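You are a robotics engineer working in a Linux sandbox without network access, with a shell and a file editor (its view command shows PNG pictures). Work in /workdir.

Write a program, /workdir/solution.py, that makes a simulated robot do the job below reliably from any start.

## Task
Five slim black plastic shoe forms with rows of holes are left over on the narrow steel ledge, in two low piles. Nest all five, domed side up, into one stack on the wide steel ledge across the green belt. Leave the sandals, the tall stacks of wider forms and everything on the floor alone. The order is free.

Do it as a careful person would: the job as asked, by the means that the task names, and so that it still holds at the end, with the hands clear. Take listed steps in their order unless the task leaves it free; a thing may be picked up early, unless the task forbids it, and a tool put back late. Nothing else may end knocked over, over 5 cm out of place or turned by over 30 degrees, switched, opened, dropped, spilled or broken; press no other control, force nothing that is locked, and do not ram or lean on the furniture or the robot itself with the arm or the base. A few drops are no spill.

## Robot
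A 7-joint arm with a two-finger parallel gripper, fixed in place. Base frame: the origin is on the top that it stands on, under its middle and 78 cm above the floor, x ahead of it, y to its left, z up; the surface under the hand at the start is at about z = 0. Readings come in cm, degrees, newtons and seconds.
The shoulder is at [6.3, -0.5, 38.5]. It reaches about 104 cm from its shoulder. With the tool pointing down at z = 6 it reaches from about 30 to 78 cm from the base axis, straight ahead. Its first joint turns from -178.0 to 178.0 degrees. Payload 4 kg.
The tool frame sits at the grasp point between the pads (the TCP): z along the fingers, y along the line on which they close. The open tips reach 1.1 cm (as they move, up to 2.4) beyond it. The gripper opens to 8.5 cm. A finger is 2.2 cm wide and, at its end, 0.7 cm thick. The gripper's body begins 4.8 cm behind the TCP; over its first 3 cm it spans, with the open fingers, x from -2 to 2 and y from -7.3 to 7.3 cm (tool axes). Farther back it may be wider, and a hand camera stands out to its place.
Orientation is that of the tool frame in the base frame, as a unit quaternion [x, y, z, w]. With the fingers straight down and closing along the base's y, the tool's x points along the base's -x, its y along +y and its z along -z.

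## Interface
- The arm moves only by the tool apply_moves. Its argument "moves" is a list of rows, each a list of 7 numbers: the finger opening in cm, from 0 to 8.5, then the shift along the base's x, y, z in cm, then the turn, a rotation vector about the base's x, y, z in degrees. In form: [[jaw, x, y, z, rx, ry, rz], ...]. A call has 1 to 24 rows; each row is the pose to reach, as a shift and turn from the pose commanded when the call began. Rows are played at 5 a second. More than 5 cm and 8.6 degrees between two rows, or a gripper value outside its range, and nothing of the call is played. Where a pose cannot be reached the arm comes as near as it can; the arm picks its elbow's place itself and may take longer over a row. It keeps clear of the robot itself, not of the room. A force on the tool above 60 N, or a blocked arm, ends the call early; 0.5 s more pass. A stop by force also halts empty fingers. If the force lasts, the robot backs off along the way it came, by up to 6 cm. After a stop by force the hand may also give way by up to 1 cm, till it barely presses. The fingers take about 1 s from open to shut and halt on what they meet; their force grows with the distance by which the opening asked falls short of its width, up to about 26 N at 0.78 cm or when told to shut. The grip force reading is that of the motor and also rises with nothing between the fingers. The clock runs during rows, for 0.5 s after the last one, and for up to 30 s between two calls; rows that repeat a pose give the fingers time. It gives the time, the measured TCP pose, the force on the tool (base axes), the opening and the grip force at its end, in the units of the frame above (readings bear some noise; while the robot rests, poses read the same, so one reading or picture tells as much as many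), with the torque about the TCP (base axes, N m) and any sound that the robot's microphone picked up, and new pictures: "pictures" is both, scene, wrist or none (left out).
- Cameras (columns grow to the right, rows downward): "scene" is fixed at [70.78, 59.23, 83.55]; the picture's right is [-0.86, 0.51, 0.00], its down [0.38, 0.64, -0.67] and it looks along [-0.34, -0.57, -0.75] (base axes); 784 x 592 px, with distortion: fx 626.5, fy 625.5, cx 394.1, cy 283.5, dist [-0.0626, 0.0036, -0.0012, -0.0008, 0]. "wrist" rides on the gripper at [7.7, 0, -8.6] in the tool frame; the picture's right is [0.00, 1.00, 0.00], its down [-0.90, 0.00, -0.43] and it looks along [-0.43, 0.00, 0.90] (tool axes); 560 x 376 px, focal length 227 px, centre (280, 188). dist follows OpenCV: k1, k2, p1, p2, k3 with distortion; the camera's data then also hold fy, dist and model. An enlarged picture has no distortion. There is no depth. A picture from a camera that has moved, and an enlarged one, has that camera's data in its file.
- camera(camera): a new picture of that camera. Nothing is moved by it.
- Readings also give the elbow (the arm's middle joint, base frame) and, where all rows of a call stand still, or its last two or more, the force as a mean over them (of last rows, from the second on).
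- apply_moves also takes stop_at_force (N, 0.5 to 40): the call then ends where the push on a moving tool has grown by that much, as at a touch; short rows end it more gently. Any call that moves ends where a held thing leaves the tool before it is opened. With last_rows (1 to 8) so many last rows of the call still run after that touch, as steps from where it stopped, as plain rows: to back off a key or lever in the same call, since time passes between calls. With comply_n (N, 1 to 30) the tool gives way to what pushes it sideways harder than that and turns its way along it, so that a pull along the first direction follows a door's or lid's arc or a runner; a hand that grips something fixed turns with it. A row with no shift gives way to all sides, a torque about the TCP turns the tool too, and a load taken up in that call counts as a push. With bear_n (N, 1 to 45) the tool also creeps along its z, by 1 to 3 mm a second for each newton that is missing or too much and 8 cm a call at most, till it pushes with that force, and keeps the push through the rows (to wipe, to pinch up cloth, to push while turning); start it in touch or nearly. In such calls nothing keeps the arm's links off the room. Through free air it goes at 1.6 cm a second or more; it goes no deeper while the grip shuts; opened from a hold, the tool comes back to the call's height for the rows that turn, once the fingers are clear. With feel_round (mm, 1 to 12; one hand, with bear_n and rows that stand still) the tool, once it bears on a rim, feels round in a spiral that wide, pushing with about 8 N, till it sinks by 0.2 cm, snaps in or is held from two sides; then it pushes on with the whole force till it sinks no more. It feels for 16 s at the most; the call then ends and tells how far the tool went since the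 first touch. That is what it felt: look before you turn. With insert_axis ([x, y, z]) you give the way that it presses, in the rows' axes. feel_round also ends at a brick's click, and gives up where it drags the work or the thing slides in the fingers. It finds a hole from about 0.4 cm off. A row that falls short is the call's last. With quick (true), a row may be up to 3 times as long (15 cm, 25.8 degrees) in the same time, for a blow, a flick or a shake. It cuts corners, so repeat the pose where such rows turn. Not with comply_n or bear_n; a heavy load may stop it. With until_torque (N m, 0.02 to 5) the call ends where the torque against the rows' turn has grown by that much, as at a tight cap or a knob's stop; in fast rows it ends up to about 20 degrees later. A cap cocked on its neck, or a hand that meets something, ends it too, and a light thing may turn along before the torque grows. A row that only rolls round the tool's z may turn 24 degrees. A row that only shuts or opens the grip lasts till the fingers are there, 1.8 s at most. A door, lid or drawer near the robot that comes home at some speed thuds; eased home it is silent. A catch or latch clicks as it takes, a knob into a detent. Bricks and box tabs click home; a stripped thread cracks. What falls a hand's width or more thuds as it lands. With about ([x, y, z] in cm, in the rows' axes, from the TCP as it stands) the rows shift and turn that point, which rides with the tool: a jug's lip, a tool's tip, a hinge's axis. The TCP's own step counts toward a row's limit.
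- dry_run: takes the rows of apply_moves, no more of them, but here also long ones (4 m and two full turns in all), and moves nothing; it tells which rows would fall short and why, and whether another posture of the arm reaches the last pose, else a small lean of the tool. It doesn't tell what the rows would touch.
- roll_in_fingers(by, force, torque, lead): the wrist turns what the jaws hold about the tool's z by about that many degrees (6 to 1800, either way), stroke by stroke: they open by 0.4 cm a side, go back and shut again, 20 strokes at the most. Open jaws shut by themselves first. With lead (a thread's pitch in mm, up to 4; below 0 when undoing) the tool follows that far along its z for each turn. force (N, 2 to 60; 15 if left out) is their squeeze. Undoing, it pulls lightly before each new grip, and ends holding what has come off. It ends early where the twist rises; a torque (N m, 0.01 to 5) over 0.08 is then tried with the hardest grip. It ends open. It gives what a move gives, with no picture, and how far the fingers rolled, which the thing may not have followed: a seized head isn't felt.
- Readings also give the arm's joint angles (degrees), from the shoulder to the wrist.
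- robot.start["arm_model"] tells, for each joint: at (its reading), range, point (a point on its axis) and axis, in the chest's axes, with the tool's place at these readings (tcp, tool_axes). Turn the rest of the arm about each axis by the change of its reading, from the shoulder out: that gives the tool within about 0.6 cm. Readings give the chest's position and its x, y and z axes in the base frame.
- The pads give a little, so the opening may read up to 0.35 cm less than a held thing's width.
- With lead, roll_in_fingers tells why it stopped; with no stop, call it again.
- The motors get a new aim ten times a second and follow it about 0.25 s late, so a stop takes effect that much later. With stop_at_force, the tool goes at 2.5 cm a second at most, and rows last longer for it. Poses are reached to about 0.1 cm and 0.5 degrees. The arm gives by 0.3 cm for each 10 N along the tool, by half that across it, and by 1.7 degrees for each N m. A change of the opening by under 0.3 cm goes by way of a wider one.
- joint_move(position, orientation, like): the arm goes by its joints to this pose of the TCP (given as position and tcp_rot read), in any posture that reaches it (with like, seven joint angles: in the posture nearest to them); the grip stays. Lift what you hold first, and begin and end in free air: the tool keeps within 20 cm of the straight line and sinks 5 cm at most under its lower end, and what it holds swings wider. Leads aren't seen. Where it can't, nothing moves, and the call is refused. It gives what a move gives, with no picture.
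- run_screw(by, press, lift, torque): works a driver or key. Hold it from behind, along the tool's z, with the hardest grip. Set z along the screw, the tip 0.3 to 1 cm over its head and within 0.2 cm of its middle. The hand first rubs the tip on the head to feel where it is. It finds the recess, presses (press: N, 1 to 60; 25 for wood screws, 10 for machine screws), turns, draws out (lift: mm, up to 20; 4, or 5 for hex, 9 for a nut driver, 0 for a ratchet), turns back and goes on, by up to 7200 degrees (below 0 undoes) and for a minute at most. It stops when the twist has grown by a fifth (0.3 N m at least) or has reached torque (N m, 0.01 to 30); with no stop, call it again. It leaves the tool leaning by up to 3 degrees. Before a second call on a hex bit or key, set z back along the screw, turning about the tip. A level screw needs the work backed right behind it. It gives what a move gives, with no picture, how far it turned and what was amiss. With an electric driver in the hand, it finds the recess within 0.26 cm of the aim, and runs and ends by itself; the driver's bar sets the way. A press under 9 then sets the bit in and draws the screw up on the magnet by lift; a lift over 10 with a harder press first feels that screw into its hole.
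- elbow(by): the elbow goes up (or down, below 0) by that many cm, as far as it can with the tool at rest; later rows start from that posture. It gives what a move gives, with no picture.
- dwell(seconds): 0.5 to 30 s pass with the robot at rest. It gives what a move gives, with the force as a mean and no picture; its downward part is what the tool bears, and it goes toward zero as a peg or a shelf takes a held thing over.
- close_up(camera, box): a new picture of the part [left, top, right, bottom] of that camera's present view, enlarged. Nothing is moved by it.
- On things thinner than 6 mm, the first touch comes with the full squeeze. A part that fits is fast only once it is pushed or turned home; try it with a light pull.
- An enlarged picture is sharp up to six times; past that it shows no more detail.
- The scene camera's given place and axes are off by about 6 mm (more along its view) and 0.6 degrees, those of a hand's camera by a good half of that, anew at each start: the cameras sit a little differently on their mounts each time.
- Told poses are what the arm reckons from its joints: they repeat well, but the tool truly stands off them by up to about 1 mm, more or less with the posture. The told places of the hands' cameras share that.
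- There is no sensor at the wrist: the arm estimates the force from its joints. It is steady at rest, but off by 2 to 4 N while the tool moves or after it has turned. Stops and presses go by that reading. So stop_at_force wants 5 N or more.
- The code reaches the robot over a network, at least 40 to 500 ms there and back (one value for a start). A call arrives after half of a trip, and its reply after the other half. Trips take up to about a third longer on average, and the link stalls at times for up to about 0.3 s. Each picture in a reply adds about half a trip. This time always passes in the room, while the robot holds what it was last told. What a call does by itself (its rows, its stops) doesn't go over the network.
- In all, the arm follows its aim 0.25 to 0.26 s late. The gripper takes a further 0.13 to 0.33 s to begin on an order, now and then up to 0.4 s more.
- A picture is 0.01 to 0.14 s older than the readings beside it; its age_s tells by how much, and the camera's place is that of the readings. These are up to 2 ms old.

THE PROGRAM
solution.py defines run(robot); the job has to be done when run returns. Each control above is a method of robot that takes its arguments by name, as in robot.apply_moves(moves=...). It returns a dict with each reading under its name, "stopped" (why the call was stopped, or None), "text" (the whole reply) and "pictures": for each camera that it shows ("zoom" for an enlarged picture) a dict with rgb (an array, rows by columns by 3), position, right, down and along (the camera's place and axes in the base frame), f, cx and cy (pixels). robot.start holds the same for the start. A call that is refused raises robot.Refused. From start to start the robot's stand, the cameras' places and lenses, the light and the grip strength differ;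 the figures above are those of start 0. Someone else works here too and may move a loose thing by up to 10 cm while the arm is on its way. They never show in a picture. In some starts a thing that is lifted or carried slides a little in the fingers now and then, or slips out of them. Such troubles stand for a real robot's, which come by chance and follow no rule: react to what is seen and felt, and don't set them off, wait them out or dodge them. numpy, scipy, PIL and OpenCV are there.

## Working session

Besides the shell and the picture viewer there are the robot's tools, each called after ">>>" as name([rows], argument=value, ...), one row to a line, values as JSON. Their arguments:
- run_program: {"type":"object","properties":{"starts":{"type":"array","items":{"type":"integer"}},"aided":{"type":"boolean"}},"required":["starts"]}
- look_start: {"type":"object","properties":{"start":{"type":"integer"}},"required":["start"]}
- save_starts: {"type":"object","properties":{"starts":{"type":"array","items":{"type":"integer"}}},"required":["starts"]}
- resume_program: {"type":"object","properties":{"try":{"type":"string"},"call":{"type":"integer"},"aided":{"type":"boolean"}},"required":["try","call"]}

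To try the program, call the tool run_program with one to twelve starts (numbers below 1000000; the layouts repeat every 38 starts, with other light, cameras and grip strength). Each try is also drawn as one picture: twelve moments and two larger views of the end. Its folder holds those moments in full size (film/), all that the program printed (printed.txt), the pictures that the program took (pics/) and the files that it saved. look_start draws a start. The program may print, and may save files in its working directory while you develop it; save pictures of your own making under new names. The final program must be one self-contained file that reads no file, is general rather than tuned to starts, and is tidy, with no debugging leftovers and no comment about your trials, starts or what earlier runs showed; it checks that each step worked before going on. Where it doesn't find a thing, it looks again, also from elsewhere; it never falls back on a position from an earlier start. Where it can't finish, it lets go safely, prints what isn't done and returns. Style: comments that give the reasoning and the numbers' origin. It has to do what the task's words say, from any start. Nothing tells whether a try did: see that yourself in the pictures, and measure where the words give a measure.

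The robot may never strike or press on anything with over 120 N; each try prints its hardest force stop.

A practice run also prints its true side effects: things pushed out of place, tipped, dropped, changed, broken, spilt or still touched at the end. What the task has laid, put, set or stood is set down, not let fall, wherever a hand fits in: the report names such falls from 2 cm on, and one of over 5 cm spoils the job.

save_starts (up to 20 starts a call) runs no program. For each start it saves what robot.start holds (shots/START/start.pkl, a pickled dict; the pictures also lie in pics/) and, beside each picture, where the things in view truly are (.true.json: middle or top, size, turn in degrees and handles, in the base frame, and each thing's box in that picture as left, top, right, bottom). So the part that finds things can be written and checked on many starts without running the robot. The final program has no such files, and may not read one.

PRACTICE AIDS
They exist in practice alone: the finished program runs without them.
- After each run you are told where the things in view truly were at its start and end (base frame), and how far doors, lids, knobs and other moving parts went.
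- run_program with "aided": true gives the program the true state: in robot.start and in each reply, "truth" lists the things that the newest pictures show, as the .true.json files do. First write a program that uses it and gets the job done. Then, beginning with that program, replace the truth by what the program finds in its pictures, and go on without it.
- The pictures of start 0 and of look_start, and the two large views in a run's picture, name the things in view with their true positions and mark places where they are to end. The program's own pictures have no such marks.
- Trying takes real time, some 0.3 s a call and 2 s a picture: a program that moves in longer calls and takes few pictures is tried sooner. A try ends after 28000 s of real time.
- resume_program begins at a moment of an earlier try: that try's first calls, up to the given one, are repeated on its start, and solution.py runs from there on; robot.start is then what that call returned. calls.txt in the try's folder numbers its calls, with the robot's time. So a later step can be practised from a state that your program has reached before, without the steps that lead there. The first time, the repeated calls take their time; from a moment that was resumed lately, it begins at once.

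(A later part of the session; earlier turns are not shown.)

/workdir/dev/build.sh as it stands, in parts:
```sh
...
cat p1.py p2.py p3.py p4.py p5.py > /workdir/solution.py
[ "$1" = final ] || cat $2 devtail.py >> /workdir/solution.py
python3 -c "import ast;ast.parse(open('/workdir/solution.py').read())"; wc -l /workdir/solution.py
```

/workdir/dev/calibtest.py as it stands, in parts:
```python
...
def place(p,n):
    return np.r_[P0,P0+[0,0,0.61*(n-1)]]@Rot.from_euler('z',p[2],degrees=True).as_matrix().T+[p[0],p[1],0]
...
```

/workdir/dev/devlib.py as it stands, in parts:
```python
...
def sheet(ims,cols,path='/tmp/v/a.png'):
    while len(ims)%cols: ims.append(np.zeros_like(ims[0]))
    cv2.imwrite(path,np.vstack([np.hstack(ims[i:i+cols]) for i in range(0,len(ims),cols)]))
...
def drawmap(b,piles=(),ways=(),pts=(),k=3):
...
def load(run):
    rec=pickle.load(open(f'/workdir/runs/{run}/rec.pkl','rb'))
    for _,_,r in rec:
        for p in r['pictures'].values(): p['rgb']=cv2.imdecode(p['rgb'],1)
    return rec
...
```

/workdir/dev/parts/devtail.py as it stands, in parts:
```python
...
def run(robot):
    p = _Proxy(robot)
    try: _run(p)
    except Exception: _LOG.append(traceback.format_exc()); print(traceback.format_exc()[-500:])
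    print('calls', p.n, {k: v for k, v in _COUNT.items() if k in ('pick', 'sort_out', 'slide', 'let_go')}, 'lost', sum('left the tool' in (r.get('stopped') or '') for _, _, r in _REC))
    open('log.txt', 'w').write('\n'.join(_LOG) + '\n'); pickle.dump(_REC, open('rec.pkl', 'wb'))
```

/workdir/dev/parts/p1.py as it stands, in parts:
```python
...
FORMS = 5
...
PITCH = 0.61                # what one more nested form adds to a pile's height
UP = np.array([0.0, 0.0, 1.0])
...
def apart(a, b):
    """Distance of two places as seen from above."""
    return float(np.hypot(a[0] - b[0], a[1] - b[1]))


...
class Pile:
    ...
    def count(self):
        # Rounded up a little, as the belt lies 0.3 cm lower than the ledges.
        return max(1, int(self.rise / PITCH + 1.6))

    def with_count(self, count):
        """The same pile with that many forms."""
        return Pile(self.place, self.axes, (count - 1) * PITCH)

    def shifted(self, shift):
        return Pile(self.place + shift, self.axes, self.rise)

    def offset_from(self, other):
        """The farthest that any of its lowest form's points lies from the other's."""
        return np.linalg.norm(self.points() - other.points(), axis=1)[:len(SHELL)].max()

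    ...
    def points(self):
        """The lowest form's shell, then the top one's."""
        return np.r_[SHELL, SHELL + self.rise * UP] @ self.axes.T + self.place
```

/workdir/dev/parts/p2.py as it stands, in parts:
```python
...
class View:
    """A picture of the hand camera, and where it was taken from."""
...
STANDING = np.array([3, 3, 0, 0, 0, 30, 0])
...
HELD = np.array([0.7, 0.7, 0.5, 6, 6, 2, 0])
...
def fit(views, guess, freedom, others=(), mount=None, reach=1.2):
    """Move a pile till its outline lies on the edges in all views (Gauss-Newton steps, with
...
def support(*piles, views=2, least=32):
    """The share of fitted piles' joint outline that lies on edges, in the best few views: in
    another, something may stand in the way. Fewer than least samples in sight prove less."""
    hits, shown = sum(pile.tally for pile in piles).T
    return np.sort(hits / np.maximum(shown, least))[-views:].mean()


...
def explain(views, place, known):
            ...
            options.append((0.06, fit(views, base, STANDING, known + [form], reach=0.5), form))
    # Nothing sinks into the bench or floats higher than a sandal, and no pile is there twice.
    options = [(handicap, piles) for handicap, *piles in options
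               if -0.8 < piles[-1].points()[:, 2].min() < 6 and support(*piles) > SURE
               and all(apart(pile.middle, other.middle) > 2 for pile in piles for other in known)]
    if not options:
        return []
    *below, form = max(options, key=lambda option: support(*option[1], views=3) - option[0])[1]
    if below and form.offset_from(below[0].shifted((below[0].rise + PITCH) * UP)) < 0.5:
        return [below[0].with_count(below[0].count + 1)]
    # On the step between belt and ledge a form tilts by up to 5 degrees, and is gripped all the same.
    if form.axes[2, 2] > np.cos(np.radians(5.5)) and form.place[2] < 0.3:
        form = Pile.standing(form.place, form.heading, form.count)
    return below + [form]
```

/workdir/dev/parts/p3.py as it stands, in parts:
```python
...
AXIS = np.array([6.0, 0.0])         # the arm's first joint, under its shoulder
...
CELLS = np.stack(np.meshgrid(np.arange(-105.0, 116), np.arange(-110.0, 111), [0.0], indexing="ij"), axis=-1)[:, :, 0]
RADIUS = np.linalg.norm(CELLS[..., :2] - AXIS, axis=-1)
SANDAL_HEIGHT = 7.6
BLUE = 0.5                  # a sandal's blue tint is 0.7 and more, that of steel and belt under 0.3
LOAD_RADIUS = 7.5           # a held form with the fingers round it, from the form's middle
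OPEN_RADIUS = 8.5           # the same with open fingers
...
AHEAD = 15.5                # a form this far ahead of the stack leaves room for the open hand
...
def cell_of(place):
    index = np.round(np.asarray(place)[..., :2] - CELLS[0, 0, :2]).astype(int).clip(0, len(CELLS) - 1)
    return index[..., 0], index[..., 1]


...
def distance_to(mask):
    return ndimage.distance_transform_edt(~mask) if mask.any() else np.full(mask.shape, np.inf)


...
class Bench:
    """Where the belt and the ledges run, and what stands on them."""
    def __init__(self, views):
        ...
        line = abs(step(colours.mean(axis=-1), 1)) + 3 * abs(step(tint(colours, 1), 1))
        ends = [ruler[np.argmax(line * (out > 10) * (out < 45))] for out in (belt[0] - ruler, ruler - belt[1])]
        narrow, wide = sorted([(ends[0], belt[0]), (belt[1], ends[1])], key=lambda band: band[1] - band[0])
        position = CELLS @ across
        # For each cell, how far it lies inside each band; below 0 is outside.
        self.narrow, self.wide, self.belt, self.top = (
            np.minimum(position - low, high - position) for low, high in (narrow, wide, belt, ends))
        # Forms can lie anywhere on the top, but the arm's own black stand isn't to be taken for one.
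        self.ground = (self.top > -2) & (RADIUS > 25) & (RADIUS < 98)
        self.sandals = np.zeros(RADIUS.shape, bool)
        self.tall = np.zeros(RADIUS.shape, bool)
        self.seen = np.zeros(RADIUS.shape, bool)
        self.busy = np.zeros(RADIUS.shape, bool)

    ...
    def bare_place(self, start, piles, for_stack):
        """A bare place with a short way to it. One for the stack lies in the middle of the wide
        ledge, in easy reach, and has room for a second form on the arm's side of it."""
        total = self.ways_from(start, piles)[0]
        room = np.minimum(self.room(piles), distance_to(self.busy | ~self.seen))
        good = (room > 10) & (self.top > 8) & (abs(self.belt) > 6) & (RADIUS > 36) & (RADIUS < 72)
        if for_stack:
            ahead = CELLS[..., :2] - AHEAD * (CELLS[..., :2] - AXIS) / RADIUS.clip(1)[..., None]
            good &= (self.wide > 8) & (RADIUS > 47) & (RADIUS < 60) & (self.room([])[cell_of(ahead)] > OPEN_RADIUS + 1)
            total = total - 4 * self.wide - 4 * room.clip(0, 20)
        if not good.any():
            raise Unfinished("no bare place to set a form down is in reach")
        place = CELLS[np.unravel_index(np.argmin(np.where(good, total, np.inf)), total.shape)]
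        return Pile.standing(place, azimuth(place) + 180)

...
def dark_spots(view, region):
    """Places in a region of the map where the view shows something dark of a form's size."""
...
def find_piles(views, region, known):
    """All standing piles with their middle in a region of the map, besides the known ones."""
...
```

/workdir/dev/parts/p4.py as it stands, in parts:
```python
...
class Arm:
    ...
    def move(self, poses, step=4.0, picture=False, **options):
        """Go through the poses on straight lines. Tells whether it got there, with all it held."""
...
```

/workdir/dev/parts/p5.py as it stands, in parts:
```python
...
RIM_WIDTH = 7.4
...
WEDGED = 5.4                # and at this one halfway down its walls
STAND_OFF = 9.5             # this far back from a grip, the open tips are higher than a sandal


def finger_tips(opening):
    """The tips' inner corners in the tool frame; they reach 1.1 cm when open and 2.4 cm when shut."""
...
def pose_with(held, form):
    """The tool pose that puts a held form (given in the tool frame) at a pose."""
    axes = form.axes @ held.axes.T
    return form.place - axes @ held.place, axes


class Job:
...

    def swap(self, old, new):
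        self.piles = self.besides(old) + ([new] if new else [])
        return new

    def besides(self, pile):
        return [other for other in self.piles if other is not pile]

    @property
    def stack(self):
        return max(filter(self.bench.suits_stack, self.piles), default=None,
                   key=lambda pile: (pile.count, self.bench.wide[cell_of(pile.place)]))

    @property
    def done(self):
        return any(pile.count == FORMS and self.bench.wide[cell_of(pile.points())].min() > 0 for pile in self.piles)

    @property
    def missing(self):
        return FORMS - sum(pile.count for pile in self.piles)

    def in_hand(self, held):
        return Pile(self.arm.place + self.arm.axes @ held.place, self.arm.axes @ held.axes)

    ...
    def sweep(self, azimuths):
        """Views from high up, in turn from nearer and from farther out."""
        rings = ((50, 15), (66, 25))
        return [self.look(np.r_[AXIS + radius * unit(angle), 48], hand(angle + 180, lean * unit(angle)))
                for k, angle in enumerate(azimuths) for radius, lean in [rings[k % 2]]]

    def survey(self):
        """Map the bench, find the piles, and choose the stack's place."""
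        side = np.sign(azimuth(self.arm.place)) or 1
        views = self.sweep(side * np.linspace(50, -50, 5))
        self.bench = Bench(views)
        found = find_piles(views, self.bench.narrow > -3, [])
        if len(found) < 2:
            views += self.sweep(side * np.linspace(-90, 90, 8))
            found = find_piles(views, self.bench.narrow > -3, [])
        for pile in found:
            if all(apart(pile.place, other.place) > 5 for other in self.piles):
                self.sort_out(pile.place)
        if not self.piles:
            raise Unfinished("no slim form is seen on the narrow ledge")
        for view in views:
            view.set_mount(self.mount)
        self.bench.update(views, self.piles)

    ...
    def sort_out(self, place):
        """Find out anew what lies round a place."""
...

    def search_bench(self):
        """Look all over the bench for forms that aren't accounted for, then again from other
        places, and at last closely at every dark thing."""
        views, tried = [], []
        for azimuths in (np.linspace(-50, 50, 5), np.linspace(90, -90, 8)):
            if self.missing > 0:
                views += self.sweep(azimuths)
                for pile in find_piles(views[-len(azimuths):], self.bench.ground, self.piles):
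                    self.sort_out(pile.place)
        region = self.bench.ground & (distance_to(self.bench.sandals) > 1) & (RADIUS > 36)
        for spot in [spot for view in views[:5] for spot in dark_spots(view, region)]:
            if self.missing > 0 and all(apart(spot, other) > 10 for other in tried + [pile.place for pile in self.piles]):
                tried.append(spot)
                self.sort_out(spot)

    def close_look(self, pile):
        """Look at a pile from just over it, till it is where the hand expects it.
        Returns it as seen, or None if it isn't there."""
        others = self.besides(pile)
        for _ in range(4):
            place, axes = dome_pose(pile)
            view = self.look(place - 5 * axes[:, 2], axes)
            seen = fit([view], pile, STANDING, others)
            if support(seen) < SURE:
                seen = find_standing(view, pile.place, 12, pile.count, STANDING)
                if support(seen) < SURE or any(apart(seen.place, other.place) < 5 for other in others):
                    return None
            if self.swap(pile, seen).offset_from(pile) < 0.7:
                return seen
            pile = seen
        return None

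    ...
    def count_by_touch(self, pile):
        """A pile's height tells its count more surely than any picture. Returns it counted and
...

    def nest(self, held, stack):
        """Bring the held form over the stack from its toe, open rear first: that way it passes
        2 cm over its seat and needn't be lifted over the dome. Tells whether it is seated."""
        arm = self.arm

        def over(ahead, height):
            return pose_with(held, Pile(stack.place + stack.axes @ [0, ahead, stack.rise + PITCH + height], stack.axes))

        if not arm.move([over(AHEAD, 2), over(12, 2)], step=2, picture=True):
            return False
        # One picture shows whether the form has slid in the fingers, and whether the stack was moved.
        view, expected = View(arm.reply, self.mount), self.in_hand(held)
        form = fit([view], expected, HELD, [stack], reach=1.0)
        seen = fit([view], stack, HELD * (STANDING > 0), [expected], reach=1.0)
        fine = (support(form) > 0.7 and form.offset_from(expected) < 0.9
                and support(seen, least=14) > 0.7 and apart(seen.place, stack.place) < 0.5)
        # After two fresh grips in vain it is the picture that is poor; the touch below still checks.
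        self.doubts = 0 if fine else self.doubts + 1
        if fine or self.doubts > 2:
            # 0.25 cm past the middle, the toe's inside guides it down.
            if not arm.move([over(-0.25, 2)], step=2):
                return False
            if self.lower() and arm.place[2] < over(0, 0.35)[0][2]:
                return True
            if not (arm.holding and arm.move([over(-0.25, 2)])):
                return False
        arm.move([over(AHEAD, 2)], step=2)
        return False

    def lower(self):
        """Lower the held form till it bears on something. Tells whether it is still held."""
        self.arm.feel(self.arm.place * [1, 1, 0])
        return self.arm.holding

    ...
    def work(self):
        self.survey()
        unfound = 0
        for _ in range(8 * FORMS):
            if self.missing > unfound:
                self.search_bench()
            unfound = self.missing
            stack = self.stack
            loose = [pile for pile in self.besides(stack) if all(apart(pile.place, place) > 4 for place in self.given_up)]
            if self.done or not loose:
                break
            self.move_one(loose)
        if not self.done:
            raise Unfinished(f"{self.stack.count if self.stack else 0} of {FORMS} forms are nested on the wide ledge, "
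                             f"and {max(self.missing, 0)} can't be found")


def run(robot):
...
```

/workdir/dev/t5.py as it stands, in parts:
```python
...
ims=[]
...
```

View /workdir/runs/016_start2/film.png

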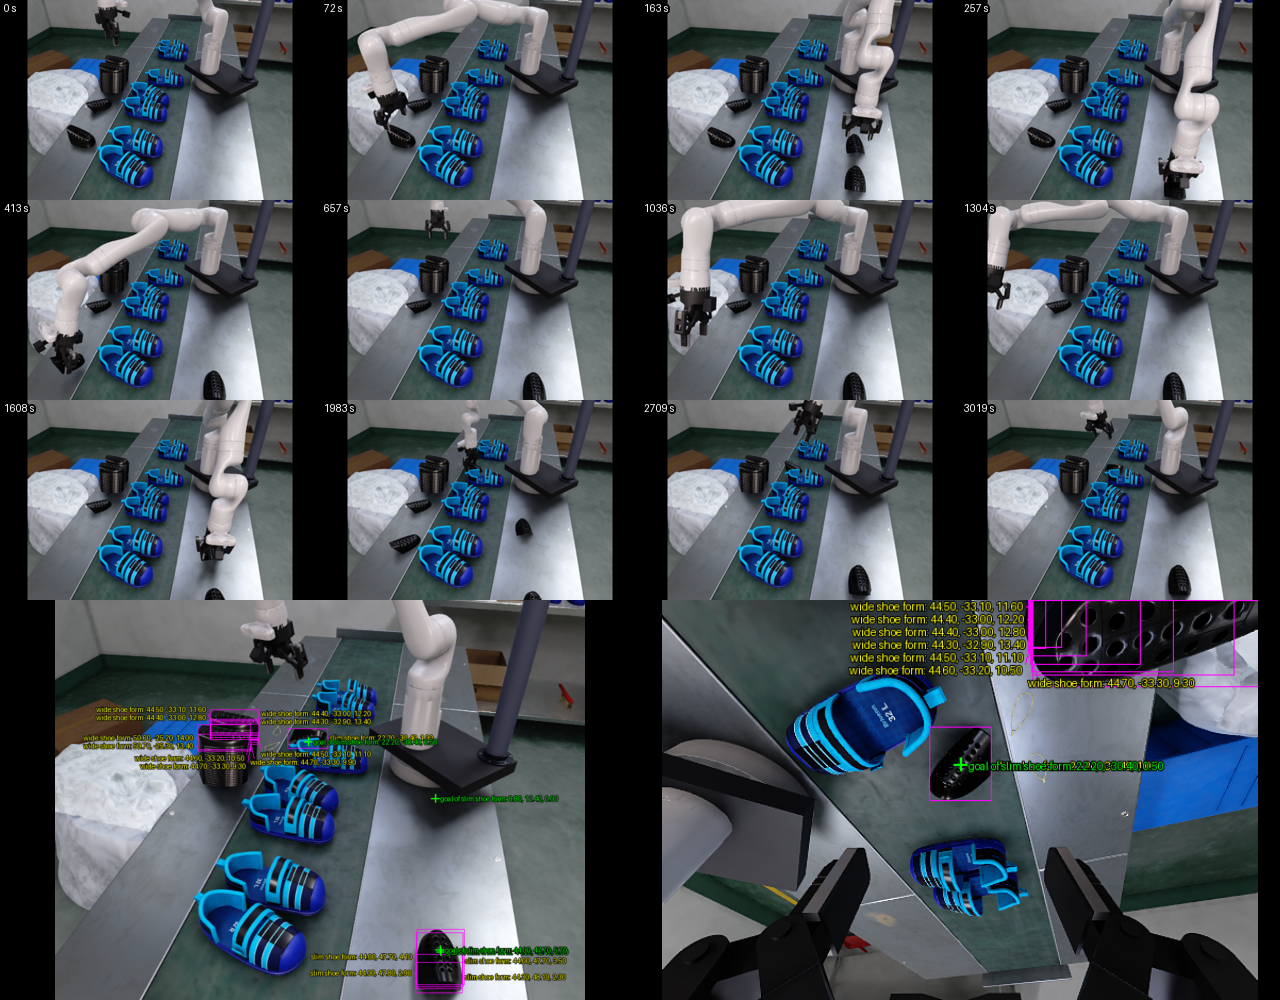

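```bash
cd /workdir; cat dev/t5.py; python3 dev/t5.py 016_start2 2>&1 | cut -c1-200; awk '/#459 /{p=1} /#470 /{p=0} p' runs/016_start2/log.txt | grep '#' | cut -c1-170;  awk '/#555 /{p=1} /#565 /{p=0} p' runs/016_start2/log.txt | grep '#'| cut -c1-170
```

```text
import sys,re,glob; sys.path.insert(0,'dev')
from devlib import *
ims=[]
def P(s):
    x,y,z,h,t,n=map(float,re.match(r'([-\d.]+),([-\d.]+),([-\d.]+) h([-\d]+) t([-\d]+) n([-\d.]+)',s).groups()); return x,y,z,h,t,n
for d in sorted(sum([glob.glob(f'runs/{a}*') for a in sys.argv[1:]],[])):
    run=d[5:]; log=open(d+'/log.txt').read().split('\n'); rec=load(run); k=0
    mount=np.array([float(x) for x in re.findall(r'mount \[(.*)\]','\n'.join(log))[-1].split()])
    for i,l in enumerate(log):
        if l.startswith('> nest') and 'PIC' in log[i+1]:
            k+=1
            if k>3: break
            n=int(re.search(r'#(\d+)',log[i+1]).group(1)); r=rec[n-1][2]
            a,b=[P(s) for s in l.split('P(')[1:]]
            v=View(r,mount); stack=Pile.standing(b[:2],b[3],b[5])
            g=Pile.standing([0,0],bearing(-v.tool[:,0])); g.place=r['position']+v.tool@a[:3]
            f=fit([v],g,HELD,[stack],reach=1.0); s=fit([v],stack,HELD*(STANDING>0),[g],reach=1.0)
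            pts=v.outline(stack,80)[0]
            print(run,n,'form sup %.2f off %.2f | stack sup %.2f off %.2f shown %d'%(support(f),f.offset_from(g),s.support,s.offset_from(stack),v.shows(v.project(pts)[0]).sum()),[x[:12] for x in log[i+2:i+6] if x.startswith('< nest')])
            if k==1: ims.append(draw(v,[f,s]))
sheet(ims[:4],2)
Traceback (most recent call last):
  File "/workdir/dev/t5.py", line 19, in <module>
    print(run,n,'form sup %.2f off %.2f | stack sup %.2f off %.2f shown %d'%(support(f),f.offset_from(g),s.support,s.offset_from(stack),v.shows(v.project(pts)[0]).sum()),[x[:12] for x in log[i+2:i+6] 
                                                                                                         ^^^^^^^^^
AttributeError: 'Pile' object has no attribute 'support'
      #459 apply3 t1596.0 p[41.32, 35.31, 1.57] w7.33 f[-0.7, 1.4, 3.0] J7 2 el[32.0, 25.0, 61.0]  
      #460 apply4 t1598.3 p[39.65, 39.12, 3.96] w5.61 f[-0.8, -0.9, 0.7] J7 1 el[29.0, 26.0, 62.0]  
      #461 apply4 t1599.7 p[41.95, 41.7, 5.4] w5.61 f[-0.5, -0.9, -1.0] J7 2 el[30.0, 26.0, 61.0] PIC  (48.3,49.8,2.3 y141 t0) (48.1,49.5,2.9 y141 t0) (39.8,38.7,3.8 y146
      #462 apply7 t1601.8 p[49.67, 51.38, 5.42] w5.61 f[-2.4, -1.2, 1.5] J7 2 el[32.0, 30.0, 52.0]  
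      #463 apply19 t1603.0 p[49.71, 51.4, 5.38] w5.56 f[1.0, -0.5, -0.4] J7 2 el[32.0, 30.0, 52.0] stopped in row 3: the force on the tool changed by as much as was aske 
      #464 apply1 t1604.0 p[49.56, 51.28, 5.34] w5.56 f[0.6, 1.0, -1.2] J7 1 el[32.0, 30.0, 52.0]  
      #465 apply8 t1606.3 p[39.75, 39.1, 5.54] w5.56 f[1.5, 0.5, -0.6] J7 1 el[29.0, 25.0, 63.0]  
      #466 apply19 t1608.4 p[39.79, 39.13, 4.03] w5.56 f[-0.5, -0.3, 1.3] J7 1 el[30.0, 26.0, 62.0] stopped in row 8: the force on the tool changed by as much as was aske
      #467 apply3 t1610.1 p[39.79, 39.14, 4.03] w7.12 f[-0.1, 0.2, 0.3] J7 1 el[30.0, 26.0, 62.0]  
      #468 apply2 t1611.1 p[39.74, 39.11, 9.06] w7.12 f[-0.6, 0.5, -0.6] J7 0 el[28.0, 24.0, 65.0]  
      #469 apply3 t1612.9 p[39.76, 39.14, 9.06] w8.53 f[-0.3, -0.1, -0.3] J7 0 el[28.0, 24.0, 65.0]  
      #555 apply6 t1817.9 p[30.38, 24.91, 3.92] w7.33 f[-0.1, -2.1, -0.5] J7 14 el[29.0, 22.0, 66.0]  
      #556 apply4 t1819.3 p[32.32, 27.72, 4.22] w7.33 f[-0.8, -1.4, -0.4] J7 13 el[28.0, 23.0, 66.0] PIC  (51.3,53.7,2.3 y144 t0) (51.0,53.3,2.8 y144 t0) (37.8,36.3,2.3 y
      #557 apply7 t1822.1 p[39.01, 38.11, 4.1] w6.28 f[-0.7, -1.9, -1.4] J7 10 el[29.0, 26.0, 62.0]  
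      #558 apply14 t1823.3 p[39.05, 38.15, 3.97] w6.28 f[0.3, 0.5, 0.5] J7 10 el[29.0, 26.0, 62.0] stopped in row 3: the force on the tool changed by as much as was aske 
      #559 apply1 t1824.1 p[38.97, 38.07, 4.19] w6.28 f[0.0, 0.6, -0.2] J7 10 el[29.0, 26.0, 62.0]  
      #560 apply8 t1826.3 p[30.38, 24.78, 4.24] w6.28 f[-0.1, 0.8, 0.7] J7 12 el[28.0, 22.0, 66.0]  
      #561 apply15 t1827.5 p[30.44, 24.81, 3.92] w6.24 f[0.9, 0.0, 1.2] J7 12 el[29.0, 22.0, 66.0] stopped in row 3: the force on the tool changed by as much as was aske 
      #562 apply3 t1829.0 p[30.43, 24.8, 3.92] w7.73 f[-0.5, 0.4, 0.8] J7 12 el[29.0, 22.0, 66.0]  
      #563 apply2 t1830.0 p[30.36, 24.77, 8.99] w7.73 f[0.2, -0.5, 0.1] J7 12 el[26.0, 19.0, 71.0]  
      #564 apply3 t1831.6 p[30.36, 24.77, 8.96] w8.53 f[-0.4, 0.5, -0.5] J7 12 el[26.0, 19.0, 71.0]  
```

```bash
cd /workdir; cat dev/devlib.py; python3 - <<'EOF'
import re
s=open('/workdir/dev/t5.py').read()
s=s.replace("s.support,s.offset_from(stack)","support(s,least=14),apart(s.place,stack.place)").replace("            if k>3: break\n","").replace("print(run,n,","print(run,n,'w%.2f'%r['gripper_width'],f.tally.tolist(),").replace("if k==1: ims","if str(n) in os.environ.get('N','').split(): ims").replace("import sys,","import os,sys,").replace("sheet(ims[:4],2)","if ims: sheet(ims[:4],2)")
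open('/workdir/dev/t5.py','w').write(s)
EOF
N="461 177 487 889" python3 dev/t5.py 016 2>&1 | cut -c1-200
```

```text
import pickle,time
for n in ('p1','p2','p3'):
    try: exec(open(f'/workdir/dev/parts/{n}.py').read())
    except FileNotFoundError: pass
np.set_printoptions(precision=2,suppress=True,linewidth=170)
def draw(view,piles,scale=1,gamma=0.6):
    im=(255*(view.rgb[...,::-1]/255.)**gamma).astype(np.uint8).copy()
    im[view.clear==0]=(im[view.clear==0]*0.7+[60,0,0]).astype('u1')
    im=cv2.resize(im,None,fx=scale,fy=scale,interpolation=cv2.INTER_CUBIC)
    for p in piles:
        h=cv2.convexHull(view.project(p.points())[0]); cv2.polylines(im,[np.int32(((h+.5)*scale-.5)*16)],True,(0,0,255),1,cv2.LINE_AA,4)
    return im
def sheet(ims,cols,path='/tmp/v/a.png'):
    while len(ims)%cols: ims.append(np.zeros_like(ims[0]))
    cv2.imwrite(path,np.vstack([np.hstack(ims[i:i+cols]) for i in range(0,len(ims),cols)]))
def slim(r): return [t for t in r['truth'] if t['name'].startswith('slim')]
def err(p,r):
    T=[t for t in slim(r) if apart(t['centre'],p.place)<5]
    if not T: return 'none'
    c=np.mean([t['centre'] for t in T],0); d=p.axes.T@(p.place-c)
    return 'dx %.2f dy %.2f dyaw %.1f n %.2f sup %.2f'%(d[0],d[1],wrap(p.heading-90-T[0]['yaw']),p.rise/PITCH+1,support(p))
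def drawmap(b,piles=(),ways=(),pts=(),k=3):
    im=np.zeros(RADIUS.shape+(3,),'u1')+30
    im[b.top>0]=(170,170,170); im[b.wide>0]=(210,210,210); im[b.belt>0]=(90,130,90); im[~b.seen]//=2
    im[b.busy]=(0,200,230); im[b.sandals]=(255,120,0); im[b.tall]=(0,0,160)
    for p in piles: im[footprint(p)]=(0,0,0)
    im=cv2.resize(im,None,fx=k,fy=k,interpolation=cv2.INTER_NEAREST)
    px=lambda q:(int((q[1]+110.5)*k),int((q[0]+105.5)*k))
    for w in ways:
        for q in w: cv2.circle(im,px(q),1,(0,255,0) if q[2]<LOW+.1 else (255,0,255),-1)
    for q in pts: cv2.circle(im,px(q),4,(0,0,255),-1)
    return im[::-1,::-1][:135*k,15*k:-15*k].copy()
def load(run):
    rec=pickle.load(open(f'/workdir/runs/{run}/rec.pkl','rb'))
    for _,_,r in rec:
        for p in r['pictures'].values(): p['rgb']=cv2.imdecode(p['rgb'],1)
    return rec
def truepiles(r):
    T=sorted(slim(r),key=lambda t:t['centre'][2]); G=[]
    for t in T:
        for g in G:
            if apart(g[0]['centre'],t['centre'])<3: g.append(t); break
        else: G.append([t])
    return G
016_start0 53 w7.41 [[50, 60]] form sup 0.83 off 0.45 | stack sup 1.00 off 0.07 shown 18 ['< nest True ']
016_start0 103 w4.89 [[20, 52]] form sup 0.38 off 0.96 | stack sup 1.00 off 0.06 shown 39 ['< nest False']
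016_start0 127 w7.33 [[58, 63]] form sup 0.92 off 0.26 | stack sup 1.00 off 0.09 shown 18 ['< nest True ']
016_start0 155 w7.44 [[29, 30]] form sup 0.91 off 0.56 | stack sup 1.00 off 0.18 shown 18 ['< nest True ']
016_start0 185 w7.20 [[59, 63]] form sup 0.94 off 0.12 | stack sup 0.95 off 0.35 shown 19 ['< nest True ']
016_start1 54 w7.44 [[31, 32]] form sup 0.97 off 0.50 | stack sup 1.00 off 0.12 shown 15 ['< nest True ']
016_start1 83 w7.32 [[57, 61]] form sup 0.93 off 0.50 | stack sup 1.00 off 0.18 shown 17 ['< nest True ']
016_start1 112 w7.44 [[35, 38]] form sup 0.92 off 0.75 | stack sup 0.29 off 0.17 shown 3 ['< nest False']
016_start1 136 w7.40 [[34, 36]] form sup 0.94 off 0.69 | stack sup 1.00 off 0.23 shown 16 ['< nest True ']
016_start17 54 w7.44 [[44, 47]] form sup 0.94 off 0.44 | stack sup 1.00 off 0.07 shown 22 ['< nest True ']
016_start17 84 w6.53 [[55, 61]] form sup 0.90 off 1.10 | stack sup 1.00 off 0.18 shown 23 ['< nest False']
016_start17 110 w7.32 [[48, 50]] form sup 0.96 off 0.38 | stack sup 1.00 off 0.13 shown 20 ['< nest True ']
016_start17 178 w7.32 [[49, 55]] form sup 0.89 off 0.35 | stack sup 1.00 off 0.13 shown 21 ['< nest True ']
016_start17 229 w5.76 [[24, 54]] form sup 0.44 off 0.35 | stack sup 1.00 off 0.23 shown 21 ['< nest False']
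016_start17 253 w7.32 [[47, 50]] form sup 0.94 off 0.42 | stack sup 1.00 off 0.15 shown 21 ['< nest True ']
016_start2 55 w5.65 [[41, 65]] form sup 0.63 off 0.85 | stack sup 1.00 off 0.14 shown 21 ['< nest False']
016_start2 105 w7.33 [[43, 45]] form sup 0.96 off 0.25 | stack sup 1.00 off 0.10 shown 16 ['< nest False']
016_start2 119 w7.43 [[38, 38]] form sup 1.00 off 0.30 | stack sup 0.86 off 0.14 shown 11 ['< nest True ']
016_start2 149 w7.29 [[58, 62]] form sup 0.94 off 0.18 | stack sup 1.00 off 0.32 shown 22 ['< nest True ']
016_start2 177 w7.25 [[63, 63]] form sup 1.00 off 0.34 | stack sup 1.00 off 0.41 shown 17 []
016_start2 204 w7.33 [[62, 64]] form sup 0.97 off 0.28 | stack sup 1.00 off 0.48 shown 16 ['< nest True ']
016_start2 368 w7.39 [[38, 38]] form sup 1.00 off 0.31 | stack sup 0.60 off 1.06 shown 14 ['< nest False']
016_start2 411 w7.33 [[44, 44]] form sup 1.00 off 0.31 | stack sup 1.00 off 0.42 shown 16 ['< nest True ']
016_start2 461 w5.61 [[26, 34]] form sup 0.76 off 1.16 | stack sup 1.00 off 0.32 shown 17 []
016_start2 487 w7.20 [[37, 41]] form sup 0.90 off 0.58 | stack sup 1.00 off 0.15 shown 18 []
016_start2 514 w7.33 [[43, 44]] form sup 0.98 off 0.32 | stack sup 1.00 off 0.16 shown 17 ['< nest False']
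016_start2 556 w7.33 [[43, 44]] form sup 0.98 off 0.30 | stack sup 1.00 off 0.17 shown 17 []
016_start2 675 w5.31 [[28, 39]] form sup 0.72 off 0.61 | stack sup 1.00 off 0.13 shown 17 ['< nest False']
016_start2 710 w7.33 [[43, 44]] form sup 0.98 off 0.33 | stack sup 1.00 off 0.13 shown 17 ['< nest True ']
016_start2 760 w7.33 [[59, 62]] form sup 0.95 off 0.30 | stack sup 1.00 off 0.17 shown 18 ['< nest True ']
016_start2 889 w6.40 [[45, 50]] form sup 0.90 off 1.36 | stack sup 1.00 off 0.39 shown 17 ['< nest False']
016_start2 913 w4.37 [[27, 33]] form sup 0.82 off 0.87 | stack sup 0.95 off 0.44 shown 16 ['< nest False']
016_start2 935 w7.33 [[42, 44]] form sup 0.95 off 0.30 | stack sup 0.95 off 0.44 shown 17 ['< nest True ']
```

```bash
cd /workdir; cat > dev/t8.py <<'EOF'
import sys,glob,pickle,os,re
import numpy as np
D=[]
for d in sorted(sum([glob.glob(f'/workdir/runs/{a}*') for a in sys.argv[1:]],[])):
    rec=pickle.load(open(d+'/rec.pkl','rb')); L=open(d+'/log.txt').read().split('\n')
    for i,l in enumerate(L):
        if l.startswith('> count_by_touch'):
            j=next(k for k in range(i,len(L)) if L[k].startswith('< count_by_touch'))
            ns=[int(re.match(r'\s+#(\d+)',x).group(1)) for x in L[i:j] if re.match(r'\s+#(\d+)',x) and 'PIC' in x]
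            if len(ns)<2: continue
            a,b=rec[ns[0]-1][2],rec[ns[-1]-1][2]; p=np.array(a['position'])
            T=lambda r:sorted([t for t in r.get('truth') or [] if t['name'].startswith('slim') and np.hypot(*(np.array(t['centre'])-p)[:2])<5],key=lambda t:t['centre'][2])
            A,B=T(a),T(b)
            if len(A)<2 or len(A)!=len(B): continue
            h=np.radians(A[-1]['yaw']+90); u=np.array([np.cos(h),np.sin(h),0]); o=np.array(A[-1]['centre'])
            fa=[(np.array(t['centre'])-o)@u for t in A]; fb=[(np.array(t['centre'])-o)@u for t in B]
            D.append((fb[0]-fb[-1])-(fa[0]-fa[-1]))
            if abs(D[-1])>0.12: print(os.path.basename(d),ns[0],np.round(fa,1),np.round(fb,1))
print(len(D),np.mean(D),np.std(D))
EOF
python3 dev/t8.py 015 016
```

```text
015_start18 295 [0.  0.1 0.1 0. ] [-0.1  0.   0.   0. ]
015_start5 255 [-0.1  0.   0.1  0. ] [-0.2  0.   0.1  0. ]
016_start2 125 [-0.1  0. ] [-0.3  0. ]
016_start2 210 [-0.4  0.   0.   0. ] [-0.4  0.   0.1  0.1]
016_start2 417 [-0.4  0.   0. ] [-0.4 -0.1 -0.1]
016_start2 941 [-0.4  0.1  0.   0. ] [-0.4  0.   0.1  0.1]
55 -0.025022580248275063 0.0629075204966818
```

```bash
cd /workdir; rm -rf dev/parts_v2; cp -r dev/parts dev/parts_v2; grep -n "start" dev/t3.py | head -5; ls runs/016_start2 shots/2; cat > dev/replay.py <<'EOF'
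"""replay.py RUN CALL [parts_dir]: rebuild the Job's state from recorded replies, up to a call."""
import sys,pickle,glob,re
import numpy as np, cv2
def replay(run,upto,parts='parts',hook=None):
    ns={}
    for n in ('p1','p2','p3','p4','p5'): exec(open(f'/workdir/dev/{parts}/{n}.py').read(),ns)
    rec=pickle.load(open(f'/workdir/runs/{run}/rec.pkl','rb'))
    class Stop(BaseException): pass
    class R:
        Refused=type('Refused',(Exception,),{})
        n=0
        def __getattr__(s,name):
            def call(**k):
                if s.n>=min(upto,len(rec)): raise Stop
                nm,kk,r=rec[s.n]; s.n+=1
                if nm!=name or ('moves' in k and (len(k['moves'])!=len(kk['moves']) or abs(np.subtract(k['moves'],kk['moves'])).max()>0.3)): print('DIVERGED at',s.n); raise Stop
                r=dict(r); r['pictures']={c:dict(p,rgb=cv2.imdecode(p['rgb'],1)) for c,p in r['pictures'].items()}
                return r
            return call
    R.start=pickle.load(open(f'/workdir/runs/{run}/start.pkl','rb')) if glob.glob(f'/workdir/runs/{run}/start.pkl') else pickle.load(open('/workdir/shots/%s/start.pkl'%run.split('start')[1],'rb'))
    rb=R(); job=ns['Job'](rb)
    if hook: hook(ns,job,rb)
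    try: job.work()
    except Stop: pass
    return ns,job
EOF
cat > dev/t9.py <<'EOF'
import sys; sys.path.insert(0,'dev')
from devlib import *
from replay import replay
ims=[]; at=[int(a) for a in sys.argv[3:]]
def hook(ns,job,rb):
    f=ns['Bench'].update
    def g(self,*a,**k):
        f(self,*a,**k)
        if at and rb.n>=at[0]: at.pop(0); ims.append(drawmap(self,job.piles)); print(rb.n)
    ns['Bench'].update=g
replay(sys.argv[1],at[-1]+30,sys.argv[2],hook); sheet(ims,2)
EOF
time python3 dev/t9.py 016_start2 parts_v2 1 380 600 683
```

```text
8:        if l.startswith('> nest') and 'PIC' in log[i+1]:
18:            if (run,n) in (('009_start1',67),('010_start18',65),('009_start3',37),('010_start4',64)): ims.append(draw(v,[f]))
runs/016_start2:
calls.txt
film
film.png
log.txt
pics
printed.txt
rec.pkl
solution.py

shots/2:
pics
start.pkl
13
404
615
703
real	6m34.551s
user	6m33.930s
sys	0m0.180s
```

View /tmp/v/a.png

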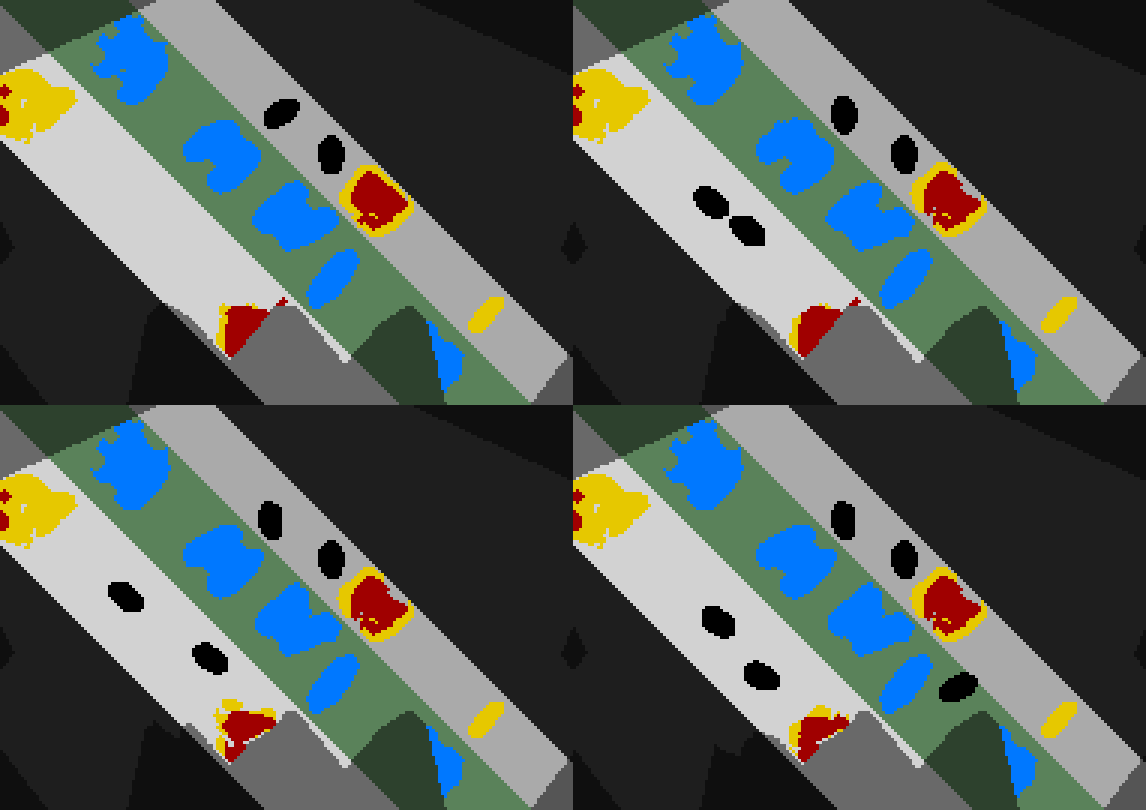

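```bash
cd /workdir; awk '/#681 /{p=1} /#694 /{p=0} p' runs/016_start2/log.txt | sed 's/ el\[[^]]*\]//; s/| \[.*//' | cut -c1-260
```

```text
      #681 apply20 t2093.1 p[43.29, 29.36, 21.94] w8.53 f[-0.5, 0.1, 1.1] J7 -55 PIC  (43.0,47.0,2.3 y142 t0) (21.1,-32.8,2.0 y25 t0) (32.2,32.7,2.3 y146 t0) (76.9,5.2,2.3 y97 t0) (63.7,-14.9,2.3 y92 t0)
      #682 apply17 t2097.1 p[34.92, 36.46, 23.2] w8.53 f[-0.7, -0.4, -0.5] J7 -9 PIC  (43.0,47.0,2.3 y142 t0) (21.1,-32.8,2.0 y25 t0) (32.2,32.7,2.3 y146 t0) (76.9,5.2,2.3 y97 t0) (63.7,-14.9,2.3 y92 t0)
      #683 apply17 t2101.1 p[26.14, 42.94, 22.03] w8.53 f[2.7, -1.6, -0.2] J7 44 PIC  (43.0,47.0,2.3 y142 t0) (21.1,-32.8,2.0 y25 t0) (32.2,32.7,2.3 y146 t0) (76.9,5.2,2.3 y97 t0) (63.7,-14.9,2.3 y92 t0)
< sort_out None 
< deliver None 
< move_one None 
> move_one [[P(63.8,-15.0,0.0 h-178 t0 n1.00 s1.00) P(76.9,5.1,0.0 h-173 t0 n1.00 s1.00) P(21.2,-32.9,0.0 h115 t0 n1.00 s0.95) P(32.3,32.7,0.0 h-124 t0 n1.00 s1.00)]]
> fetch [P(32.3,32.7,0.0 h-124 t0 n1.00 s1.00) P(33.6,34.7,0.0 h-128 t0 n1.00 s0.00)]
      #684 apply17 t2105.7 p[30.71, 30.9, 35.96] w8.53 f[-1.1, -1.5, -1.7] J7 0 PIC  (43.0,47.0,2.3 y142 t0) (21.1,-32.8,2.0 y25 t0) (32.2,32.7,2.3 y146 t0) (76.9,5.2,2.3 y97 t0) (63.7,-14.9,2.3 y92 t0)
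      #685 apply2 t2106.7 p[30.33, 30.17, 35.87] w8.53 f[-0.2, -1.4, -0.5] J7 0 PIC  (43.0,47.0,2.3 y142 t0) (21.1,-32.8,2.0 y25 t0) (32.2,32.7,2.3 y146 t0) (76.9,5.2,2.3 y97 t0) (63.7,-14.9,2.3 y92 t0)
> count_by_touch [P(32.3,32.7,0.0 h-124 t0 n1.00 s1.00)]
> close_look [P(32.3,32.7,0.0 h-124 t0 n1.00 s1.00)]
      #686 apply8 t2108.9 p[32.26, 32.72, 10.81] w8.53 f[-0.3, -0.8, -0.6] J7 -4 PIC  (43.0,47.0,2.3 y142 t0) (21.1,-32.8,2.0 y25 t0) (32.2,32.7,2.3 y146 t0) (76.9,5.2,2.3 y97 t0) (63.7,-14.9,2.3 y92 t0)
< close_look P(32.3,32.6,0.0 h-124 t0 n1.00 s1.00) 
> touch [P(32.3,32.6,0.0 h-124 t0 n1.00 s1.00)]
      #687 apply3 t2111.1 p[32.26, 32.71, 10.83] w2.48 f[-0.2, -1.3, -0.4] J7 -4  
      #688 apply1 t2111.9 p[32.33, 32.5, 8.79] w2.48 f[0.3, -0.5, 0.4] J7 -4  
      #689 apply16 t2115.7 p[32.25, 32.67, 4.09] w2.48 f[0.1, -0.7, -0.2] J7 -5  
< touch None 
      #690 apply2 t2116.6 p[32.33, 32.58, 9.19] w2.48 f[0.5, -0.3, -1.3] J7 -4  
      #691 apply3 t2118.8 p[32.29, 32.62, 9.08] w8.53 f[0.1, -1.1, -1.0] J7 -4  
< count_by_touch None 
> sort_out [[32.3, 32.7, 0.0]]
      #692 apply20 t2123.3 p[40.89, 25.82, 22.03] w8.53 f[0.5, -0.1, 0.1] J7 -51 PIC  (43.0,47.0,2.3 y142 t0) (21.1,-32.8,2.0 y25 t0) (24.8,32.6,2.3 y152 t0) (76.9,5.2,2.3 y97 t0) (63.7,-14.9,2.3 y92 t0)
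      #693 apply17 t2127.4 p[32.55, 33.01, 23.17] w8.53 f[-1.2, -0.8, -1.0] J7 -8 PIC  (43.0,47.0,2.3 y142 t0) (21.1,-32.8,2.0 y25 t0) (24.8,32.6,2.3 y152 t0) (76.9,5.2,2.3 y97 t0) (63.7,-14.9,2.3 y92 t0)
```

```bash
cd /workdir; python3 - <<'EOF'
import re
def sub(path,old,new):
    s=open(path).read(); assert s.count(old)==1,(path,old,s.count(old)); open(path,'w').write(s.replace(old,new))
P='dev/parts/'
sub(P+'p2.py','''    if below and form.offset_from(below[0].shifted((below[0].rise + PITCH) * UP)) < 0.5:
        return [below[0].with_count(below[0].count + 1)]
''','''    # A form in line with the pile under it is nested, and its height tells the count. Nested forms
    # have some play toward the toe, as their rear is open.
    level = max(round(form.place[2] / PITCH), 1)
    if below and form.offset_from(below[0].shifted(level * PITCH * UP)) < 0.8:
        return [below[0].with_count(level + 1)]
''')
sub(P+'p3.py','''RADIUS = np.linalg.norm(CELLS[..., :2] - AXIS, axis=-1)
''','''RADIUS = np.linalg.norm(CELLS[..., :2] - AXIS, axis=-1)
# The hand keeps to this sector: farther round, posts rise from the bench that the map doesn't hold.
FRONT = CELLS[..., 0] - AXIS[0] > RADIUS * np.cos(np.radians(65))
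''')
sub(P+'p3.py','''self.ground = (self.top > -2) & (RADIUS > 25) & (RADIUS < 98)''','''self.ground = FRONT & (self.top > -2) & (RADIUS > 25) & (RADIUS < 98)''')
sub(P+'p3.py','''        good = (room > 10) & (self.top > 8) & (abs(self.belt) > 6) & (RADIUS > 36) & (RADIUS < 72)
''','''        good = FRONT & (room > OPEN_RADIUS + 1) & (self.top > 7) & (abs(self.belt) > 5) & (RADIUS > 34) & (RADIUS < 80)
''')
sub(P+'p5.py','''        return any(pile.count == FORMS and self.bench.wide[cell_of(pile.points())].min() > 0 for pile in self.piles)
''','''        return len(self.piles) == 1 and not self.missing and self.bench.wide[cell_of(self.piles[0].points())].min() > 0
''')
sub(P+'p5.py','''        views = self.sweep(side * np.linspace(50, -50, 5))
        self.bench = Bench(views)
        found = find_piles(views, self.bench.narrow > -3, [])
        if len(found) < 2:
            views += self.sweep(side * np.linspace(-90, 90, 8))
            found = find_piles(views, self.bench.narrow > -3, [])
''','''        views = self.sweep(side * SWEEPS[0])
        self.bench = Bench(views)
        region = self.bench.ground & (self.bench.narrow > -3)
        found = find_piles(views, region, [])
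        if len(found) < 2:
            views += self.sweep(side * SWEEPS[1])
            found = find_piles(views, region, [])
''')
sub(P+'p5.py','''STAND_OFF = 9.5             # this far back from a grip, the open tips are higher than a sandal
''','''STAND_OFF = 9.5             # this far back from a grip, the open tips are higher than a sandal
# The azimuths of a first look over the bench, and those of a second one from between them.
SWEEPS = np.linspace(50, -50, 5), np.linspace(-37.5, 37.5, 4)
''')
s=open(P+'p5.py').read()
a=s.index('    def search_bench(self):'); b=s.index('    def close_look(self, pile):')
s=s[:a]+'''    def account_for_all(self):
        """The forms don't add up. Count the piles by touch, then look over the bench from two sets
        of places, and at last closely at each dark thing near where the hand was at work."""
        last, spots = self.arm.place, []
        for pile in list(self.piles):
            if pile in self.piles and not self.count_by_touch(pile):
                self.sort_out(pile.place)
        open_ground = self.bench.ground & (distance_to(self.bench.sandals) > 1) & (distance_to(self.bench.busy) > 2)
        for azimuths in SWEEPS:
            if self.missing > 0:
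                views = self.sweep(azimuths)
                spots += [spot for view in views for spot in dark_spots(view, open_ground) if apart(spot, last) < 30]
                for pile in find_piles(views, self.bench.ground, self.piles):
                    self.sort_out(pile.place)
        tried = []
        for spot in sorted(spots, key=lambda spot: apart(spot, last)):
            if self.missing > 0 and all(apart(spot, other) > 10 for other in tried):
                tried.append(spot)
                self.sort_out(spot)

'''+s[b:]
a=s.index('    def nest(self, held, stack):'); b=s.index('    def lower(self):')
s=s[:a]+'''    def lined_up(self, held, stack):
        """Whether the last picture shows the held form and the stack's toe where they should be."""
        view, expected = View(self.arm.reply, self.mount), self.in_hand(held)
        form = fit([view], expected, HELD, [stack], reach=1.0)
        seen = fit([view], stack, HELD * (STANDING > 0), [expected], reach=1.0)
        fine = (support(form) > 0.7 and form.offset_from(expected) < 0.9
                and support(seen, least=14) > 0.7 and apart(seen.place, stack.place) < 0.5)
        # After two fresh grips in vain it is the picture that is poor; the result is checked anyway.
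        self.doubts = 0 if fine else self.doubts + 1
        return fine or self.doubts > 2

    def nest(self, held, stack):
        """Bring the held form over the stack from its toe, open rear first: that way it passes
        2 cm over its seat and needn't be lifted over the dome. Tells whether it bears on the stack."""
        arm = self.arm

        def over(ahead):
            return pose_with(held, stack.shifted(stack.axes @ [0, ahead, stack.rise + PITCH + 2]))

        # One form's length ahead, the two don't overlap yet.
        if self.rim_held and arm.move([over(AHEAD), over(12)], step=2, picture=True):
            if self.rim_held and self.lined_up(held, stack):
                # Just past the middle, the inside of its toe guides it down.
                return arm.move([over(-0.1)], step=2) and self.lower()
            arm.move([over(AHEAD)], step=2)
        return False

'''+s[b:]
open(P+'p5.py','w').write(s)
sub(P+'p5.py','''    def in_hand(self, held):''','''    @property
    def rim_held(self):
        # A form that has slid down is held by its narrower dome; the pads give by up to 0.35 cm.
        return self.arm.holding and self.arm.width > RIM_WIDTH - 0.5

    def in_hand(self, held):''')
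sub(P+'p5.py','''        for _ in range(8 * FORMS):
            if self.missing > unfound:
                self.search_bench()
            unfound = self.missing
''','''        for _ in range(12 * FORMS):
            # A form that lies askew hides what is under it, so it is cleared away before any count.
            if self.missing not in (0, unfound) and all(pile.stands for pile in self.piles):
                self.account_for_all()
                unfound = self.missing
''')
s=open(P+'devtail.py').read()
s=s.replace("pickle.dump(_REC, open('rec.pkl', 'wb'))","pickle.dump(_REC, open('rec.pkl', 'wb')); pickle.dump(robot.start, open('start.pkl', 'wb'))").replace("('pick', 'sort_out', 'slide', 'let_go')","('pick', 'sort_out', 'slide', 'let_go', 'account_for_all')")
open(P+'devtail.py','w').write(s)
EOF
dev/build.sh
```

```text
1190 /workdir/solution.py
```

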